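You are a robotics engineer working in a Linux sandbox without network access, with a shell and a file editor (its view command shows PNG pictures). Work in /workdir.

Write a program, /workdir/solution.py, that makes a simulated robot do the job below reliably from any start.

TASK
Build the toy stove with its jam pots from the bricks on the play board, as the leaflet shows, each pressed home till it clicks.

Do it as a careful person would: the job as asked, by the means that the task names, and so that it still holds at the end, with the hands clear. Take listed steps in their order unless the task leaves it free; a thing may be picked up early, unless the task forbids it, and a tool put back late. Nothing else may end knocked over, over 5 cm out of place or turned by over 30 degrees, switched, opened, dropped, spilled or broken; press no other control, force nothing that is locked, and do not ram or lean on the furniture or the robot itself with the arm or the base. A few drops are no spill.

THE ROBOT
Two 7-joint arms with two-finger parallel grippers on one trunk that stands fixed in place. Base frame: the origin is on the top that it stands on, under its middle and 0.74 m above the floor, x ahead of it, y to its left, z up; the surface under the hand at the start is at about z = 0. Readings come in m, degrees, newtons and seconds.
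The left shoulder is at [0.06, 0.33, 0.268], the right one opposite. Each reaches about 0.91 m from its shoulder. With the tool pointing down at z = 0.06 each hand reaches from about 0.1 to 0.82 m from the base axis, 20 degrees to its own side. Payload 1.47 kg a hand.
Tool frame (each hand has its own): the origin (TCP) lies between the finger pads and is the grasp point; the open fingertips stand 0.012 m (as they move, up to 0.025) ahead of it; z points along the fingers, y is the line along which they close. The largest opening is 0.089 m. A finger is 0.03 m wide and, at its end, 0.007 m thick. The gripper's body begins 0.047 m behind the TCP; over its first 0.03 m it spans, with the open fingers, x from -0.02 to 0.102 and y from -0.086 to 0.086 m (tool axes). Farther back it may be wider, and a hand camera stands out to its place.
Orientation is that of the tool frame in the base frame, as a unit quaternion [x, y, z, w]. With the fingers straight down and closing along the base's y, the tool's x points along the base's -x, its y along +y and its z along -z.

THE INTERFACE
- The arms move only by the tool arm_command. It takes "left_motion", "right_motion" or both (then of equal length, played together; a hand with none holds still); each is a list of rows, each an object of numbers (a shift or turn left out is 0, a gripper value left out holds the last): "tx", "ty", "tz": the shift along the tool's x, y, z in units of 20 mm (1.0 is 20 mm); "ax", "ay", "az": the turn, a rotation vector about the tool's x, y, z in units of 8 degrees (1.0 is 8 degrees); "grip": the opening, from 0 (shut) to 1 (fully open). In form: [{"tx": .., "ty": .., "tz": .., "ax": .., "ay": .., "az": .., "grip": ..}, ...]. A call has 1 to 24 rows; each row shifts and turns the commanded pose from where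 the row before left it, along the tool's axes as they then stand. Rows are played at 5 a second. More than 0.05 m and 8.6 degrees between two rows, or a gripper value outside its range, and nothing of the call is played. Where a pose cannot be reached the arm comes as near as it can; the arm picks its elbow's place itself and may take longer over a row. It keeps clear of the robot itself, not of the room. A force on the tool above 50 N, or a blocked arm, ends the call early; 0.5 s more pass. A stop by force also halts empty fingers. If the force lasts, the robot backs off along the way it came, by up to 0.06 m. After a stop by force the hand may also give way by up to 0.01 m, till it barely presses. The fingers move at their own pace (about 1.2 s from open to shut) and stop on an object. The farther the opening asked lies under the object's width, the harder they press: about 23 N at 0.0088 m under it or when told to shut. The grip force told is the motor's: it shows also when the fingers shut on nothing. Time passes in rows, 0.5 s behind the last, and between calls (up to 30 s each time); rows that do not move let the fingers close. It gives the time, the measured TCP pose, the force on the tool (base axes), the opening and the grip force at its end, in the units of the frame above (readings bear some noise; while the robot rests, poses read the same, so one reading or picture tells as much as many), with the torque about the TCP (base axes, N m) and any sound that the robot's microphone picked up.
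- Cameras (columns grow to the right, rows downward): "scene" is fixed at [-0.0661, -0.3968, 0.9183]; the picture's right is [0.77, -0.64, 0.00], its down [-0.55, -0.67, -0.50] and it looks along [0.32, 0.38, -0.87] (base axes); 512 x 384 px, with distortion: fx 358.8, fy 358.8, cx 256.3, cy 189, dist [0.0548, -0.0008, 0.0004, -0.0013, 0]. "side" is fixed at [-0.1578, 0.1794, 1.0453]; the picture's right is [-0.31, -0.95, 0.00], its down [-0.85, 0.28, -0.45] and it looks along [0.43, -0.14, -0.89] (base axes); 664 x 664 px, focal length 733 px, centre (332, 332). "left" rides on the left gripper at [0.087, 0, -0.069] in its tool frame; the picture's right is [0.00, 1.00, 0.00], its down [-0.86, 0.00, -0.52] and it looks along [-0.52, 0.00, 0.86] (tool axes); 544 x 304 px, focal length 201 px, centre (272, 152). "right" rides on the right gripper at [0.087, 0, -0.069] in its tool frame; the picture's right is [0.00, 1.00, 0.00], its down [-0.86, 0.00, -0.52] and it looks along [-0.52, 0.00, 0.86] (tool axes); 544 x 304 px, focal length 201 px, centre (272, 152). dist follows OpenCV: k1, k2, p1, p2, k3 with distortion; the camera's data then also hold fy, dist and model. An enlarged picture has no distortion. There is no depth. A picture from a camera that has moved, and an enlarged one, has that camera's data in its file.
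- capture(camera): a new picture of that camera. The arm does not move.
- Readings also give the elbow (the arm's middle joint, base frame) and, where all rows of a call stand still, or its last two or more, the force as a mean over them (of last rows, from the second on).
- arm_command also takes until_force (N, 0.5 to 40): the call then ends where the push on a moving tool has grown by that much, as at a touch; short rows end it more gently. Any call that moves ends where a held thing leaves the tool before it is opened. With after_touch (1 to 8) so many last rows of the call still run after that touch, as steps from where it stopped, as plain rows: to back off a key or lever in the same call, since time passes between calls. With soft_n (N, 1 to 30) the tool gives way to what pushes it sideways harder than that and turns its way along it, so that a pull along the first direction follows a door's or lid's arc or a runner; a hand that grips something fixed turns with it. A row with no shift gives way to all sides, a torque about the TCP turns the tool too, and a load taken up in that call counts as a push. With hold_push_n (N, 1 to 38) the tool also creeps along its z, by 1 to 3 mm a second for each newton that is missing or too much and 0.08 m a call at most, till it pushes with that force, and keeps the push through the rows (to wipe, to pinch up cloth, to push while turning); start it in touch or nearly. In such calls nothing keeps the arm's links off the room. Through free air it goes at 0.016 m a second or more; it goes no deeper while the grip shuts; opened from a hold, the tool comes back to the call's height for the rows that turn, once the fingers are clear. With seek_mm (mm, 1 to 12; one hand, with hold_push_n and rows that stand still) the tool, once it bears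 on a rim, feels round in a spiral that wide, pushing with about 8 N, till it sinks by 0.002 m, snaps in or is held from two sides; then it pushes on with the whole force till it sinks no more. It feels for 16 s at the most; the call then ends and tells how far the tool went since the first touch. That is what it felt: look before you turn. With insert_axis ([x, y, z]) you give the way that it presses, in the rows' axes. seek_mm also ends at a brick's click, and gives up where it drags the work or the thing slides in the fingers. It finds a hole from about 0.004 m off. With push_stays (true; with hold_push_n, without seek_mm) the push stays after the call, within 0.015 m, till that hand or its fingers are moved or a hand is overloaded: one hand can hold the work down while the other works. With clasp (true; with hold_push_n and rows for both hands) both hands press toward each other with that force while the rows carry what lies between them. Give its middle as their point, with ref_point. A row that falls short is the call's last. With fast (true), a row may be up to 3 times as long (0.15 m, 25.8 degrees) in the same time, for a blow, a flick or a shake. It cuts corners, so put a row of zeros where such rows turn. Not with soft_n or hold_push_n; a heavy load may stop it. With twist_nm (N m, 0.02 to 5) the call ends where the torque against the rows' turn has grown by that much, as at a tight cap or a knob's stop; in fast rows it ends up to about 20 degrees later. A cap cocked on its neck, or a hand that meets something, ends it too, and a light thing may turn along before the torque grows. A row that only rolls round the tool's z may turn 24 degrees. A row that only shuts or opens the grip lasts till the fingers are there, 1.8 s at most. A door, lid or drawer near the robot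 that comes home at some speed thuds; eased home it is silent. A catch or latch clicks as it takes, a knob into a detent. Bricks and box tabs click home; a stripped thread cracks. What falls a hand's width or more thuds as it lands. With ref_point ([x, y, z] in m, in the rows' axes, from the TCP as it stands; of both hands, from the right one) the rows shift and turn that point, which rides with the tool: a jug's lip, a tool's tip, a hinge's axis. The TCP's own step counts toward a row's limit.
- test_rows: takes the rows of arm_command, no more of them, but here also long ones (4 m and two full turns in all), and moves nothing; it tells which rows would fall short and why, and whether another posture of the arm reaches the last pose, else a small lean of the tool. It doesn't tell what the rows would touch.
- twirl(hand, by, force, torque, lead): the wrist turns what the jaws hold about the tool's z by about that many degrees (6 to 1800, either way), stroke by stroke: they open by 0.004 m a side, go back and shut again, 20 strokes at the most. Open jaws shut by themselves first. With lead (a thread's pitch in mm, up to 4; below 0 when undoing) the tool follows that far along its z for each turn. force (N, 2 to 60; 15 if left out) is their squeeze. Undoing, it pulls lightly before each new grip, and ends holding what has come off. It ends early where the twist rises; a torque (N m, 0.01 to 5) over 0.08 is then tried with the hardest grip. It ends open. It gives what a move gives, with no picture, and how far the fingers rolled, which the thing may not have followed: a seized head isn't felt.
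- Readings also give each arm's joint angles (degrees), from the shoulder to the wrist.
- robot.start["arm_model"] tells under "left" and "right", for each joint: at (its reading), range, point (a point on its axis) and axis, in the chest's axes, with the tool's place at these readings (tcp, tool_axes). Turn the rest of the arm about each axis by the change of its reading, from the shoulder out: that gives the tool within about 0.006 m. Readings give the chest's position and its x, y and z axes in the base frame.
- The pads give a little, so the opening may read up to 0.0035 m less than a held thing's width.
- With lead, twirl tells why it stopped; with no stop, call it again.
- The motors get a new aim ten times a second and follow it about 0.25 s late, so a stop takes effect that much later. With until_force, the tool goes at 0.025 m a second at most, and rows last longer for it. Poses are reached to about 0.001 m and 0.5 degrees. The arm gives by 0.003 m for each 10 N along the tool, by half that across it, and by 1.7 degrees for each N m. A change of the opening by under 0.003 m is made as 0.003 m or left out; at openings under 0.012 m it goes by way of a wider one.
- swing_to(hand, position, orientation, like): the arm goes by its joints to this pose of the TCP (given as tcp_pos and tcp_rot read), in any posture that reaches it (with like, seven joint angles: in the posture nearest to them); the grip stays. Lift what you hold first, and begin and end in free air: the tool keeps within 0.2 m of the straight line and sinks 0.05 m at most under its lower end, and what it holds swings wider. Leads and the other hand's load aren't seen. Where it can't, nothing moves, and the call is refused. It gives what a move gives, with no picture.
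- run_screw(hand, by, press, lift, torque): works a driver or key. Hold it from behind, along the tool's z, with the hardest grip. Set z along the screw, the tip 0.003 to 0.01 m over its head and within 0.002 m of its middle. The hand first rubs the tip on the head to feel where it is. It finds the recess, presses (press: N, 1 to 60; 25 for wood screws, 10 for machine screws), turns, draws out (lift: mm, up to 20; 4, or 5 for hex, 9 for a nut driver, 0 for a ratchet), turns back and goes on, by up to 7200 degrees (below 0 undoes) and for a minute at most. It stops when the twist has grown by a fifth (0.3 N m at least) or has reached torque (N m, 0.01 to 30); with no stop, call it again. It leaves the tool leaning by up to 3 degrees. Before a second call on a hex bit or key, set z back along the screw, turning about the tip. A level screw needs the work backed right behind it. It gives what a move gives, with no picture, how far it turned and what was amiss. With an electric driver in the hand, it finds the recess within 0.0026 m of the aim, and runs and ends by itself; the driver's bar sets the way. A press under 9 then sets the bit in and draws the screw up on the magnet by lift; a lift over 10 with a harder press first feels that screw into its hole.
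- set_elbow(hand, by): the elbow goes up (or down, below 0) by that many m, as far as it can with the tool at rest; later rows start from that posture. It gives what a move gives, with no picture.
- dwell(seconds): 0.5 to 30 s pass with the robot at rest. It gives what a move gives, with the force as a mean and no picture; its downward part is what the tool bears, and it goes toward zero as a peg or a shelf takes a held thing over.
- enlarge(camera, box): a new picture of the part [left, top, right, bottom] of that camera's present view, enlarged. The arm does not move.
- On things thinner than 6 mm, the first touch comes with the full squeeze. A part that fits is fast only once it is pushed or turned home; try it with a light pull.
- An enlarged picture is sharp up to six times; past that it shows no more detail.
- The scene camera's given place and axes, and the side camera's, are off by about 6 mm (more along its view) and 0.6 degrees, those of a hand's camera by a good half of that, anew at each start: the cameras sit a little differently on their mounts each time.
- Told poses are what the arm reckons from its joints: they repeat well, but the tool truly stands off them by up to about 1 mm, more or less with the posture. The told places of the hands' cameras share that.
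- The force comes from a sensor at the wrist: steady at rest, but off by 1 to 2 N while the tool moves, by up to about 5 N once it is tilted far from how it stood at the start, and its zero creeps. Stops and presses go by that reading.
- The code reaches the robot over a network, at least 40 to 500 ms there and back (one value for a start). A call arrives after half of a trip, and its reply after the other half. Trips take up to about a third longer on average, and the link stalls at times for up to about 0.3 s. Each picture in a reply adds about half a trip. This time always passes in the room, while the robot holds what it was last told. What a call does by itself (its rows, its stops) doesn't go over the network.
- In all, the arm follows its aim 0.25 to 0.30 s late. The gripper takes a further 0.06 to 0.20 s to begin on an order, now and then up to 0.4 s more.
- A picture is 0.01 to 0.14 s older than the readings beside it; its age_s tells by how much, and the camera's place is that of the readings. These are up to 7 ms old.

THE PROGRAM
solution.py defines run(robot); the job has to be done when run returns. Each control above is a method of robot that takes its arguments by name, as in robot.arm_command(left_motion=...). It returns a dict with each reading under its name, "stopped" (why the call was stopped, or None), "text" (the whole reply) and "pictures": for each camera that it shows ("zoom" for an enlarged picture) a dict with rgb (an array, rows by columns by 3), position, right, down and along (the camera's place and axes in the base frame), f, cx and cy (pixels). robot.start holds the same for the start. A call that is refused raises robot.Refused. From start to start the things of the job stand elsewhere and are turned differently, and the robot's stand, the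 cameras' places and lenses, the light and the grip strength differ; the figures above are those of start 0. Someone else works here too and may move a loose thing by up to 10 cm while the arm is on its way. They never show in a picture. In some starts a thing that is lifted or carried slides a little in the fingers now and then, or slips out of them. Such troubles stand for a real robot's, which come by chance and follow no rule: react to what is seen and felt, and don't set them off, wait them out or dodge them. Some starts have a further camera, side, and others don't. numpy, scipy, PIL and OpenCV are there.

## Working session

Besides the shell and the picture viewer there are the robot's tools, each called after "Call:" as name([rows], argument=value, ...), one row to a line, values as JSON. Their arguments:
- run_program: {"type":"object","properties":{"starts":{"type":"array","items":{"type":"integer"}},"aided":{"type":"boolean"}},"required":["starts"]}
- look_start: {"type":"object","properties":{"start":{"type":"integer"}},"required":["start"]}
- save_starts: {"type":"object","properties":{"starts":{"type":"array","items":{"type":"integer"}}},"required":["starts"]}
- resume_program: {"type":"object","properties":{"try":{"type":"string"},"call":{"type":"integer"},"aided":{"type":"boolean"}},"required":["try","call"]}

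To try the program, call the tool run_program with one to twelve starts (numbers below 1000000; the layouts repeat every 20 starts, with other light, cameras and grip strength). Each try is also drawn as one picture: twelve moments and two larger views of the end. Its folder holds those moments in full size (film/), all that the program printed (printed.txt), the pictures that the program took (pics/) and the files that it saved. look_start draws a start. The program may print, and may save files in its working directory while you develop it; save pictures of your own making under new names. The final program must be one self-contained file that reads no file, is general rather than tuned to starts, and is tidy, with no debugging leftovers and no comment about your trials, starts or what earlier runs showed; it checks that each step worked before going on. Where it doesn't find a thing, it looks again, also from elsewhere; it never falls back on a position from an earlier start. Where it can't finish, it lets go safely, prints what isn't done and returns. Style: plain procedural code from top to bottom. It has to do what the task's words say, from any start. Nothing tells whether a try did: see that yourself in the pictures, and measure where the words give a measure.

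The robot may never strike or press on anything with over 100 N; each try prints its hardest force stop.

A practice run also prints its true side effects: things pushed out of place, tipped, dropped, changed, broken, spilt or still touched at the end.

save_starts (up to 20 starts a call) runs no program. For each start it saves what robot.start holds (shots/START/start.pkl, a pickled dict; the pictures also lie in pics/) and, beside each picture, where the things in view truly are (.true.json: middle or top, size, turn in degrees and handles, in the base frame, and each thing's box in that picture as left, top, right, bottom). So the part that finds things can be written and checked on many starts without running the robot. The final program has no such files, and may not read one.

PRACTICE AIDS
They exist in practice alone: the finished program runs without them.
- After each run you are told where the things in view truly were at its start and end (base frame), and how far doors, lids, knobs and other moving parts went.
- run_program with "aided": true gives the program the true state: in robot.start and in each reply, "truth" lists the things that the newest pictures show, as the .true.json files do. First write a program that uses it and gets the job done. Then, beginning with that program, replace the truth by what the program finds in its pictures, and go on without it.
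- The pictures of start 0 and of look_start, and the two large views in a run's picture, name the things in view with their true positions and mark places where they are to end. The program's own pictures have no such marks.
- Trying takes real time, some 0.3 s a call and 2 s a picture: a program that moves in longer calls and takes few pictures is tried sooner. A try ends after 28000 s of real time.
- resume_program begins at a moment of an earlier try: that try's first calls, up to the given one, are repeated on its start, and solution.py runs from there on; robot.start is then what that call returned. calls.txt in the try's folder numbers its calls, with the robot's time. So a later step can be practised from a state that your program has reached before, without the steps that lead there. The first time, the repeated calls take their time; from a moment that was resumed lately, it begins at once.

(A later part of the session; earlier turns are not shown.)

Call:
run_program(starts=[51,71,33,35,41,42,43,44])

```text
start 51: the program ran to its end; ended at 182 s after 150 calls; force stops 0; side effects: none; picture: runs/033_start51/film.png
truly, at the start (base frame, m): green base plate middle [0.228, 0.209, 0.011], turned -88.0 degrees; black two-by-three brick middle [0.224, 0.615, 0.012], turned -169.0 degrees; white two-by-three brick middle [0.463, 0.49, 0.015], turned 101.0 degrees; white two-by-three brick middle [0.239, 0.35, 0.018], turned -101.0 degrees; orange two-by-three brick middle [0.399, 0.252, 0.018], turned 75.0 degrees; white two-by-three brick middle [0.393, 0.143, 0.018], turned -121.0 degrees; white two-by-three brick middle [0.458, 0.412, 0.016], turned 176.0 degrees; dark grey three-by-three building plate middle [0.407, -0.064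, 0.011], turned -145.0 degrees; dark grey three-by-three building plate middle [0.079, 0.131, 0.005], turned -87.0 degrees; white one-by-six brick middle [0.253, 0.063, 0.018], turned 75.0 degrees; purple round brick middle [0.111, -0.087, 0.012], turned -111.0 degrees; blue round brick middle [0.312, 0.479, 0.018], turned -39.0 degrees; red round plate middle [0.192, -0.122, 0.011], turned -23.0 degrees; blue round brick middle [0.34, 0.558, 0.015], turned 7.0 degrees; yellow one-by-two brick middle [0.17, 0.406, 0.018], turned -167.0 degrees; black round plate middle [0.158, -0.011, 0.011], turned 169.0 degrees
truly, at the end (base frame, m): green base plate middle [0.228, 0.209, 0.011], turned -88.0 degrees; black two-by-three brick middle [0.224, 0.615, 0.012], turned -169.0 degrees; white two-by-three brick middle [0.463, 0.49, 0.015], turned 101.0 degrees; white two-by-three brick middle [0.239, 0.35, 0.018], turned -101.0 degrees; orange two-by-three brick middle [0.399, 0.252, 0.018], turned 75.0 degrees; white two-by-three brick middle [0.393, 0.143, 0.018], turned -121.0 degrees; white two-by-three brick middle [0.458, 0.412, 0.016], turned 176.0 degrees; dark grey three-by-three building plate middle [0.407, -0.064, 0.011], turned -145.0 degrees; dark grey three-by-three building plate middle [0.079, 0.131, 0.005], turned -87.0 degrees; white one-by-six brick middle [0.253, 0.063, 0.018], turned 75.0 degrees; purple round brick middle [0.111, -0.087, 0.012], turned -111.0 degrees; blue round brick middle [0.312, 0.479, 0.018], turned -39.0 degrees; red round plate middle [0.192, -0.122, 0.011], turned -23.0 degrees; blue round brick middle [0.34, 0.558, 0.015], turned 7.0 degrees; yellow one-by-two brick middle [0.17, 0.406, 0.018], turned -167.0 degrees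; black round plate middle [0.158, -0.011, 0.011], turned 169.0 degrees
The base plate was not found.
Not built in: black 2x3 brick
Not built in: white 2x3 brick
Not built in: white 2x3 brick
Not built in: orange 2x3 brick
Not built in: white 2x3 brick
Not built in: white 2x3 brick
Not built in: grey 3x3 plate
Not built in: grey 3x3 plate
Not built in: white 1x6 brick
Not built in: purple round brick
Not built in: blue round brick
Not built in: red round plate
Not built in: blue round brick
Not built in: yellow 1x2 brick
Not built in: black round plate
Not built in: red small round brick

start 71: the program ran to its end; ended at 221 s after 165 calls; force stops 0; side effects: none; picture: runs/033_start71/film.png
truly, at the start (base frame, m): green base plate middle [0.228, 0.209, 0.011], turned -88.0 degrees; black two-by-three brick middle [0.224, 0.615, 0.012], turned -169.0 degrees; white two-by-three brick middle [0.463, 0.49, 0.015], turned 101.0 degrees; white two-by-three brick middle [0.239, 0.35, 0.018], turned -101.0 degrees; orange two-by-three brick middle [0.399, 0.252, 0.018], turned 75.0 degrees; white two-by-three brick middle [0.393, 0.143, 0.018], turned -121.0 degrees; white two-by-three brick middle [0.458, 0.412, 0.016], turned 176.0 degrees; dark grey three-by-three building plate middle [0.407, -0.064, 0.011], turned -145.0 degrees; dark grey three-by-three building plate middle [0.079, 0.131, 0.005], turned -87.0 degrees; white one-by-six brick middle [0.253, 0.063, 0.018], turned 75.0 degrees; purple round brick middle [0.111, -0.087, 0.012], turned -111.0 degrees; blue round brick middle [0.312, 0.479, 0.018], turned -39.0 degrees; red round plate middle [0.192, -0.122, 0.011], turned -23.0 degrees; blue round brick middle [0.34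, 0.558, 0.015], turned 7.0 degrees; yellow one-by-two brick middle [0.17, 0.406, 0.018], turned -167.0 degrees; black round plate middle [0.158, -0.011, 0.011], turned 169.0 degrees
truly, at the end (base frame, m): green base plate middle [0.228, 0.209, 0.011], turned -88.0 degrees; black two-by-three brick middle [0.224, 0.615, 0.012], turned -169.0 degrees; white two-by-three brick middle [0.463, 0.49, 0.015], turned 101.0 degrees; white two-by-three brick middle [0.239, 0.35, 0.018], turned -101.0 degrees; orange two-by-three brick middle [0.399, 0.252, 0.018], turned 75.0 degrees; white two-by-three brick middle [0.393, 0.143, 0.018], turned -121.0 degrees; white two-by-three brick middle [0.458, 0.412, 0.016], turned 176.0 degrees; dark grey three-by-three building plate middle [0.407, -0.064, 0.011], turned -145.0 degrees; dark grey three-by-three building plate middle [0.079, 0.131, 0.005], turned -87.0 degrees; white one-by-six brick middle [0.253, 0.063, 0.018], turned 75.0 degrees; purple round brick middle [0.111, -0.087, 0.012], turned -111.0 degrees; red round plate middle [0.192, -0.122, 0.011], turned -23.0 degrees; yellow one-by-two brick middle [0.17, 0.406, 0.018], turned -167.0 degrees; black round plate middle [0.158, -0.011, 0.011], turned 169.0 degrees; play board middle [0.3, 0.21, 0.003], turned -90.0 degrees; toy stove leaflet middle [0.606, 0.19, 0.133], turned -92.0 degrees
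The base plate was not found.
Not built in: black 2x3 brick
Not built in: white 2x3 brick
Not built in: white 2x3 brick
Not built in: orange 2x3 brick
Not built in: white 2x3 brick
Not built in: white 2x3 brick
Not built in: grey 3x3 plate
Not built in: grey 3x3 plate
Not built in: white 1x6 brick
Not built in: purple round brick
Not built in: blue round brick
Not built in: red round plate
Not built in: blue round brick
Not built in: yellow 1x2 brick
Not built in: black round plate
Not built in: red small round brick

start 33: the program ran to its end; ended at 1289 s after 720 calls; force stops 0; side effects: none; picture: runs/033_start33/film.png
truly, at the start (base frame, m): green base plate middle [0.278, 0.259, 0.011], turned -88.0 degrees; black two-by-three brick middle [0.13, 0.429, 0.012], turned 87.0 degrees; white two-by-three brick middle [0.313, 0.67, 0.012], turned -101.0 degrees; white two-by-three brick middle [0.131, 0.639, 0.012], turned -157.0 degrees; orange two-by-three brick middle [0.481, 0.19, 0.018], turned 62.0 degrees; white two-by-three brick middle [0.155, 0.556, 0.012], turned -126.0 degrees; white two-by-three brick middle [0.521, 0.445, 0.015], turned -72.0 degrees; dark grey three-by-three building plate middle [0.427, 0.274, 0.011], turned -77.0 degrees; dark grey three-by-three building plate middle [0.305, 0.062, 0.011], turned 142.0 degrees; white one-by-six brick middle [0.185, 0.064, 0.016], turned 126.0 degrees; purple round brick middle [0.137, 0.161, 0.012], turned 110.0 degrees; blue round brick middle [0.225, 0.482, 0.018], turned -117.0 degrees; red round plate middle [0.159, -0.053, 0.005], turned 144.0 degrees; blue round brick middle [0.398, 0.659, 0.012], turned -92.0 degrees; yellow one-by-two brick middle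 [0.36, 0.404, 0.018], turned -28.0 degrees; black round plate middle [0.234, -0.152, 0.005], turned -113.0 degrees
truly, at the end (base frame, m): green base plate middle [0.272, 0.261, 0.011], turned -88.0 degrees; black two-by-three brick middle [0.264, 0.261, 0.024], turned 2.0 degrees; white two-by-three brick middle [0.263, 0.293, 0.024], turned 2.0 degrees; white two-by-three brick middle [0.266, 0.229, 0.024], turned 2.0 degrees; orange two-by-three brick middle [0.265, 0.261, 0.043], turned 2.0 degrees; white two-by-three brick middle [0.263, 0.293, 0.043], turned 2.0 degrees; white two-by-three brick middle [0.266, 0.229, 0.043], turned 2.0 degrees; dark grey three-by-three building plate middle [0.265, 0.237, 0.056], turned 92.0 degrees; dark grey three-by-three building plate middle [0.264, 0.285, 0.056], turned -88.0 degrees; white one-by-six brick middle [0.281, 0.261, 0.069], turned 92.0 degrees; purple round brick middle [0.256, 0.293, 0.069], turned -178.0 degrees; blue round brick middle [0.258, 0.229, 0.088], turned -178.0 degrees; red round plate middle [0.256, 0.293, 0.082], turned 92.0 degrees; blue round brick middle [0.258, 0.229, 0.069], turned -178.0 degrees; yellow one-by-two brick middle [0.281, 0.261, 0.088], turned -88.0 degrees; black round plate middle [0.258, 0.229, 0.101], turned 2.0 degrees

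start 35: the program ran to its end; ended at 1882 s after 853 calls; force stops 0; side effects: none; picture: runs/033_start35/film.png
truly, at the start (base frame, m): green base plate middle [0.278, 0.159, 0.011], turned -88.0 degrees; white two-by-three brick middle [0.509, 0.165, 0.016], turned 73.0 degrees; white two-by-three brick middle [0.321, 0.478, 0.018], turned -116.0 degrees; orange two-by-three brick middle [0.322, 0.264, 0.018], turned 90.0 degrees; white two-by-three brick middle [0.465, 0.24, 0.018], turned 160.0 degrees; white two-by-three brick middle [0.413, 0.408, 0.018], turned -36.0 degrees; dark grey three-by-three building plate middle [0.461, -0.069, 0.011], turned -1.0 degrees; dark grey three-by-three building plate middle [0.272, -0.051, 0.011], turned -48.0 degrees; white one-by-six brick middle [0.13, 0.107, 0.012], turned 63.0 degrees; purple round brick middle [0.09, 0.018, 0.012], turned 93.0 degrees; blue round brick middle [0.391, 0.154, 0.018], turned 169.0 degrees; red round plate middle [0.222, -0.124, 0.011], turned 69.0 degrees; blue round brick middle [0.373, 0.312, 0.018], turned 144.0 degrees; yellow one-by-two brick middle [0.589, 0.483, 0.012], turned -52.0 degrees; black round plate middle [0.286, 0.055, 0.011], turned -119.0 degrees; red round brick middle [0.151, 0.234, 0.012], turned 90.0 degrees
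truly, at the end (base frame, m): green base plate middle [0.275, 0.162, 0.011], turned -88.0 degrees; black two-by-three brick middle [0.267, 0.161, 0.024], turned -178.0 degrees; white two-by-three brick middle [0.268, 0.13, 0.043], turned -178.0 degrees; white two-by-three brick middle [0.266, 0.193, 0.043], turned -178.0 degrees; orange two-by-three brick middle [0.267, 0.162, 0.043], turned 2.0 degrees; white two-by-three brick middle [0.268, 0.129, 0.024], turned 2.0 degrees; white two-by-three brick middle [0.266, 0.193, 0.024], turned -178.0 degrees; dark grey three-by-three building plate middle [0.268, 0.138, 0.056], turned 2.0 degrees; dark grey three-by-three building plate middle [0.266, 0.186, 0.056], turned 92.0 degrees; white one-by-six brick middle [0.283, 0.162, 0.069], turned -88.0 degrees; purple round brick middle [0.258, 0.193, 0.069], turned 2.0 degrees; blue round brick middle [0.26, 0.129, 0.069], turned -88.0 degrees; red round plate middle [0.258, 0.193, 0.082], turned -88.0 degrees; blue round brick middle [0.26, 0.129, 0.088], turned 2.0 degrees; yellow one-by-two brick middle [0.283, 0.162, 0.088], turned 92.0 degrees; black round plate middle [0.26, 0.129, 0.101], turned 2.0 degrees

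start 41: the program ran to its end; ended at 900 s after 556 calls; force stops 0; side effects: none; picture: runs/033_start41/film.png
truly, at the start (base frame, m): green base plate middle [0.278, 0.059, 0.011], turned -88.0 degrees; black two-by-three brick middle [0.427, 0.349, 0.018], turned -168.0 degrees; white two-by-three brick middle [0.209, 0.423, 0.015], turned 87.0 degrees; white two-by-three brick middle [0.576, 0.347, 0.012], turned 173.0 degrees; orange two-by-three brick middle [0.378, 0.083, 0.018], turned -52.0 degrees; white two-by-three brick middle [0.292, 0.198, 0.018], turned -126.0 degrees; white two-by-three brick middle [0.397, 0.192, 0.018], turned -34.0 degrees; dark grey three-by-three building plate middle [0.33, -0.335, 0.005], turned 85.0 degrees; dark grey three-by-three building plate middle [0.283, -0.068, 0.011], turned 42.0 degrees; white one-by-six brick middle [0.094, -0.093, 0.012], turned -137.0 degrees; purple round brick middle [0.221, -0.16, 0.018], turned 105.0 degrees; blue round brick middle [0.55, 0.405, 0.012], turned -38.0 degrees; red round plate middle [0.259, -0.339, 0.005], turned 108.0 degrees; blue round brick middle [0.297, 0.267, 0.018], turned 55.0 degrees; yellow one-by-two brick middle [0.193, 0.07, 0.016], turned -172.0 degrees; black round plate middle [0.12, -0.166, 0.005], turned 164.0 degrees
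truly, at the end (base frame, m): green base plate middle [0.279, 0.062, 0.011], turned -89.0 degrees; black two-by-three brick middle [0.271, 0.061, 0.024], turned -179.0 degrees; white two-by-three brick middle [0.271, 0.029, 0.043], turned 1.0 degrees; white two-by-three brick middle [0.27, 0.093, 0.043], turned 1.0 degrees; orange two-by-three brick middle [0.271, 0.061, 0.043], turned -179.0 degrees; white two-by-three brick middle [0.27, 0.093, 0.024], turned -179.0 degrees; white two-by-three brick middle [0.271, 0.029, 0.024], turned -179.0 degrees; dark grey three-by-three building plate middle [0.271, 0.037, 0.056], turned 91.0 degrees; dark grey three-by-three building plate middle [0.27, 0.085, 0.056], turned -179.0 degrees; white one-by-six brick middle [0.287, 0.062, 0.069], turned -89.0 degrees; purple round brick middle [0.262, 0.093, 0.069], turned -89.0 degrees; blue round brick middle [0.263, 0.029, 0.088], turned -179.0 degrees; red round plate middle [0.262, 0.093, 0.082], turned -179.0 degrees; blue round brick middle [0.263, 0.029, 0.069], turned -89.0 degrees; yellow one-by-two brick middle [0.287, 0.062, 0.088], turned 91.0 degrees; black round plate middle [0.263, 0.029, 0.101], turned -179.0 degrees

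start 42: the program ran to its end; ended at 1274 s after 494 calls; force stops 0; side effects: none; picture: runs/033_start42/film.png
truly, at the start (base frame, m): green base plate middle [0.278, 0.059, 0.011], turned -88.0 degrees; black two-by-three brick middle [0.193, 0.243, 0.016], turned 78.0 degrees; white two-by-three brick middle [0.418, 0.033, 0.018], turned -31.0 degrees; white two-by-three brick middle [0.373, 0.495, 0.012], turned 146.0 degrees; orange two-by-three brick middle [0.391, 0.178, 0.018], turned -164.0 degrees; white two-by-three brick middle [0.514, 0.226, 0.016], turned 149.0 degrees; white two-by-three brick middle [0.28, 0.314, 0.018], turned 144.0 degrees; dark grey three-by-three building plate middle [0.482, -0.166, 0.011], turned 170.0 degrees; dark grey three-by-three building plate middle [0.116, -0.116, 0.005], turned 126.0 degrees; white one-by-six brick middle [0.174, -0.015, 0.012], turned -90.0 degrees; purple round brick middle [0.128, -0.026, 0.012], turned 109.0 degrees; blue round brick middle [0.376, 0.417, 0.012], turned -46.0 degrees; red round plate middle [0.317, -0.292, 0.009], turned 165.0 degrees; blue round brick middle [0.188, 0.425, 0.012], turned 76.0 degrees; yellow one-by-two brick middle [0.573, 0.392, 0.012], turned 4.0 degrees; black round plate middle [0.215, -0.214, 0.011], turned 121.0 degrees
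truly, at the end (base frame, m): green base plate middle [0.276, 0.062, 0.011], turned -89.0 degrees; black two-by-three brick middle [0.268, 0.062, 0.024], turned 1.0 degrees; white two-by-three brick middle [0.269, 0.03, 0.024], turned -179.0 degrees; white two-by-three brick middle [0.267, 0.094, 0.024], turned 1.0 degrees; orange two-by-three brick middle [0.268, 0.062, 0.043], turned -179.0 degrees; white two-by-three brick middle [0.269, 0.03, 0.043], turned -179.0 degrees; white two-by-three brick middle [0.267, 0.094, 0.043], turned 1.0 degrees; dark grey three-by-three building plate middle [0.482, -0.166, 0.011], turned 170.0 degrees; dark grey three-by-three building plate middle [0.268, 0.086, 0.056], turned -178.0 degrees; white one-by-six brick middle [0.174, -0.015, 0.012], turned -90.0 degrees; purple round brick middle [0.128, -0.026, 0.012], turned 109.0 degrees; blue round brick middle [0.376, 0.417, 0.012], turned -46.0 degrees; red round plate middle [0.317, -0.292, 0.009], turned 165.0 degrees; blue round brick middle [0.188, 0.425, 0.012], turned 76.0 degrees; yellow one-by-two brick middle [0.573, 0.392, 0.012], turned 4.0 degrees; black round plate middle [0.215, -0.214, 0.011], turned 121.0 degrees
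Not built in: grey 3x3 plate
Not built in: white 1x6 brick
Not built in: purple round brick
Not built in: blue round brick
Not built in: red round plate
Not built in: blue round brick
Not built in: yellow 1x2 brick
Not built in: black round plate
Not built in: red small round brick

start 43: the program ran to its end; ended at 1887 s after 1027 calls; force stops 0; side effects: none; picture: runs/033_start43/film.png
truly, at the start (base frame, m): green base plate middle [0.278, 0.159, 0.011], turned -88.0 degrees; black two-by-three brick middle [0.201, 0.369, 0.018], turned 167.0 degrees; white two-by-three brick middle [0.269, 0.53, 0.012], turned 111.0 degrees; white two-by-three brick middle [0.246, 0.259, 0.018], turned 4.0 degrees; orange two-by-three brick middle [0.385, 0.074, 0.018], turned -51.0 degrees; white two-by-three brick middle [0.429, 0.161, 0.018], turned 72.0 degrees; white two-by-three brick middle [0.371, 0.538, 0.012], turned 15.0 degrees; dark grey three-by-three building plate middle [0.448, -0.213, 0.005], turned 163.0 degrees; dark grey three-by-three building plate middle [0.223, -0.022, 0.011], turned -129.0 degrees; white one-by-six brick middle [0.095, 0.008, 0.012], turned 55.0 degrees; purple round brick middle [0.219, -0.171, 0.018], turned 175.0 degrees; blue round brick middle [0.449, 0.497, 0.018], turned 105.0 degrees; red round plate middle [0.278, -0.187, 0.01], turned 180.0 degrees; yellow one-by-two brick middle [0.364, 0.381, 0.018], turned 30.0 degrees; black round plate middle [0.068, -0.113, 0.005], turned 72.0 degrees; red round brick middle [0.496, 0.472, 0.018], turned 39.0 degrees
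truly, at the end (base frame, m): green base plate middle [0.276, 0.157, 0.011], turned -90.0 degrees; black two-by-three brick middle [0.268, 0.157, 0.024], turned 0.0 degrees; white two-by-three brick middle [0.268, 0.189, 0.024], turned 0.0 degrees; white two-by-three brick middle [0.268, 0.125, 0.043], turned -180.0 degrees; orange two-by-three brick middle [0.268, 0.157, 0.043], turned 0.0 degrees; white two-by-three brick middle [0.268, 0.189, 0.043], turned -180.0 degrees; white two-by-three brick middle [0.268, 0.125, 0.024], turned 0.0 degrees; dark grey three-by-three building plate middle [0.268, 0.133, 0.056], turned -180.0 degrees; dark grey three-by-three building plate middle [0.268, 0.181, 0.056], turned 0.0 degrees; white one-by-six brick middle [0.284, 0.157, 0.069], turned -90.0 degrees; purple round brick middle [0.26, 0.189, 0.069], turned 180.0 degrees; blue round brick middle [0.26, 0.125, 0.069], turned 90.0 degrees; red round plate middle [0.26, 0.189, 0.082], turned 90.0 degrees; blue round brick middle [0.26, 0.125, 0.088], turned -180.0 degrees; yellow one-by-two brick middle [0.284, 0.157, 0.088], turned -90.0 degrees; black round plate middle [0.26, 0.125, 0.101], turned 90.0 degrees
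Not built in: red small round brick

start 44: the program ran to its end; ended at 1395 s after 674 calls; force stops 0; side effects: none; picture: runs/033_start44/film.png
truly, at the start (base frame, m): green base plate middle [0.278, 0.059, 0.011], turned -88.0 degrees; black two-by-three brick middle [0.102, 0.436, 0.012], turned 171.0 degrees; white two-by-three brick middle [0.184, 0.307, 0.015], turned 10.0 degrees; white two-by-three brick middle [0.24, 0.254, 0.018], turned -166.0 degrees; orange two-by-three brick middle [0.424, 0.074, 0.018], turned -112.0 degrees; white two-by-three brick middle [0.284, 0.407, 0.016], turned 179.0 degrees; white two-by-three brick middle [0.505, 0.231, 0.017], turned -141.0 degrees; dark grey three-by-three building plate middle [0.411, -0.036, 0.011], turned -122.0 degrees; dark grey three-by-three building plate middle [0.143, -0.021, 0.005], turned 180.0 degrees; white one-by-six brick middle [0.298, -0.183, 0.018], turned -176.0 degrees; purple round brick middle [0.21, -0.263, 0.018], turned -32.0 degrees; blue round brick middle [0.399, 0.198, 0.018], turned 166.0 degrees; red round plate middle [0.152, -0.121, 0.005], turned -43.0 degrees; blue round brick middle [0.593, 0.362, 0.012], turned -151.0 degrees; yellow one-by-two brick middle [0.35, 0.219, 0.018], turned 169.0 degrees; black round plate middle [0.35, -0.293, 0.008], turned -63.0 degrees
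truly, at the end (base frame, m): green base plate middle [0.279, 0.062, 0.011], turned -89.0 degrees; black two-by-three brick middle [0.272, 0.061, 0.024], turned -179.0 degrees; white two-by-three brick middle [0.272, 0.029, 0.043], turned 1.0 degrees; white two-by-three brick middle [0.272, 0.029, 0.024], turned -179.0 degrees; orange two-by-three brick middle [0.272, 0.061, 0.043], turned -179.0 degrees; white two-by-three brick middle [0.271, 0.093, 0.024], turned 1.0 degrees; white two-by-three brick middle [0.271, 0.093, 0.043], turned -179.0 degrees; dark grey three-by-three building plate middle [0.272, 0.037, 0.056], turned -89.0 degrees; dark grey three-by-three building plate middle [0.271, 0.085, 0.056], turned 91.0 degrees; white one-by-six brick middle [0.288, 0.062, 0.069], turned -89.0 degrees; purple round brick middle [0.263, 0.093, 0.069], turned 91.0 degrees; blue round brick middle [0.264, 0.029, 0.069], turned -89.0 degrees; red round plate middle [0.263, 0.093, 0.082], turned -89.0 degrees; blue round brick middle [0.264, 0.029, 0.088], turned 91.0 degrees; yellow one-by-two brick middle [0.288, 0.061, 0.088], turned 91.0 degrees; black round plate middle [0.264, 0.029, 0.101], turned -89.0 degrees
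```

```bash
cd /workdir; ls runs | tail -20; python3 rep.py 033_start42 033_start43; cat lg.sh
```

```text
030_start33
030_start34
030_start37
031_start26
031_start28
031_start32
031_start33
031_start35
031_start36
031_start40
031_start51
032_start51
033_start33
033_start35
033_start41
033_start42
033_start43
033_start44
033_start51
033_start71
== 033_start42
 535.9 MISSING [('grey', '3x3 plate')] 15
535.9  1 black 2x3 brick: [l R 5.3] [l d 2.0] e0.4 SEEK click@22 p-0.1(q.63)
675.2  2 white 2x3 brick: [l d 2.4] e0.2 click@22 p0.1(q.86)
724.5  3 white 2x3 brick: [l d 2.3] e0.6 click@26 p0.2(q.79)
780.7  4 orange 2x3 brick: [l d 2.0] e0.5 click@22 p0.(q.75)
826.3  5 white 2x3 brick: [l d 3.6] e0.6 click@22 p0.2(q.85)
877.3  6 white 2x3 brick: [l d 7.0] e0.8 click@18 p0.1(q.77)
923.8  7 grey 3x3 plate: [r d 5.8] e0.2 click@26 p-0.3(q.77)
982.5  8 grey 3x3 plate:
== 033_start43
 545.6 MISSING [('grey', '3x3 plate')] 15
545.6  1 black 2x3 brick: [l R 4.3] [l d 2.0] e0.4 click@22 p-0.2(q.75)
621.6  2 white 2x3 brick: [l d 2.5] doubt [l d 2.5] e0.6 click@22 p-0.1(q.90)
714.1  3 white 2x3 brick: [l d 2.1] hold(-0,0,-2|-1,-0,0 q0.83) e0.2 click@13 p0.2(q.81)
748.8  4 orange 2x3 brick: [r d 2.7] [r d 2.6] e0.5 click@18 p0.(q.76)
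787.7  5 white 2x3 brick: [l d 4.2] hold(0,-2,-4|-2,-0,-0 q0.80) e0.2 click@18 p0.1(q.83)
825.7  6 white 2x3 brick: [l d 4.8] e0.6 SEEK click@18 p-0.5(q.74)
862.5  7 grey 3x3 plate: [r d 5.0] e0.4 miss1.2 sits [-0. 0.1 2.2] [ 0.1 0.4 -89.9] p2.(q.77) TIPS click@27 p-0.3(q.75)
930.3  8 grey 3x3 plate: [r d 6.7] e0.5 click@26 p-0.(q.72)
1047.7  9 white 1x6 brick: [l R 6.0] [l d 2.0] e0.5 click@22 p-0.(q.85)
1114.9 10 purple round bri: [r d 4.1] e0.4 click@18 p-0.3(q.66)
1158.8 11 blue round bri: [l d 2.6] e0.4 click@13 p-0.5(q.71)
1196.4 12 red round pla: [r d 8.4] hold(-0,-1,1|-3,-2,3 q0.80) e0.4 click@13 p-0.3(q.69)
1236.4 13 blue round bri: [l R 6.2] [l d 1.9] e0.2 click@13 p-0.5(q.76)
1301.7 14 yellow 1x2 brick: [l d 4.0] e0.4 click@13 p0.3(q.86)
1336.8 15 black round pla: [r d 5.2] e0.4 click@22 p-0.2(q.66)
1380.3 16 red small rou: [l d 3.4] hold(1,-1,-3|0,1,-0 q0.83) e0.4 miss-3.5 hold(0,-1,4|2,3,-0 q0.65) sits [-1. 0.6 1.1] [ 2.7 2.7 -179.9] p0.4(q.28) p2.6(q.30) p-2.7(q.29) p1.6(q.15) doubt [l d 3.5] NOWAY p1.5(q.15) p-3.8(q.33) p0.9(q.24) p1.6(q.20) doubt [r d 5.6] NOWAY p-0.4(q.16) p0.8(q.24) p-0.5(q.12) p0.6(q.31) [l d 7.7] NOWAY p1.5(q.38) p2.2(q.30) p0.3(q.25) p1.6(q.24) doubt [r d 10.1] NOWAY p1.4(q.10) p0.8(q.26) p-0.1(q.18) p0.3(q.26) [l d 12.3] NOWAY p1.4(q.49) p-4.8(q.38) p-1.9(q.24) p-0.5(q.15) [l d 16.7] NOWAY p-0.9(q.14) p2.5(q.34) p0.7(q.30) p1.8(q.20) doubt [r R 7.9] NOWAY p1.9(q.09) p0.6(q.27) p-0.7(q.15) p-0.2(q.28) [r R 9.8] NOWAY p-0.1(q.32) p-2.9(q.21) p2.7(q.16) p0.6(q.30) [r d 22.5] NOWAY p0.8(q.32) p-2.4(q.25) p0.5(q.13) p4.2(q.32) [r d 27.5] NOWAY p0.6(q.31) p-1.1(q.23) p0.6(q.18) p0.3(q.28) [l R 11.0] NOWAY p1.4(q.49) p2.4(q.36) p-0.4(q.17) p0.6(q.30) [l R 14.1] NOWAY p3.4(q.29) p2.4(q.31) p-0.1(q.21) p-0.4(q.31) [l R 16.0] p0.8(q.17) p-5.4(q.28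) p3.7(q.30) p5.4(q.32) doubt
#!/bin/bash
# condensed log: lg.sh RUN [from-time] [to-time]
awk -v a=${2:-0} -v b=${3:-99999} '$1+0>=a && $1+0<=b || $1+0==0' runs/$1/log.txt | grep -v "other arm gap" | sed 's/stopped in row.*asked.*/TOUCH/; s/; the commanded.*//; s/ head pan, tilt: \[[^]]*\]//; s/ hardest press of base, trunk or arm so far: [0-9]* N stops so far: [0-9]*//; s/, .insert_axis.: \[[^]]*\]//; s/, .soft_n.: 1.5//; s/ \[ *-\?[0-9]\+ \+-\?[0-9]\+ \+-\?[0-9]\+ \+-\?[0-9]\+ \+-\?[0-9]\+ \+-\?[0-9]\+ \+-\?[0-9]\+\]//; s/  */ /g' | cut -c1-${W:-190}
```

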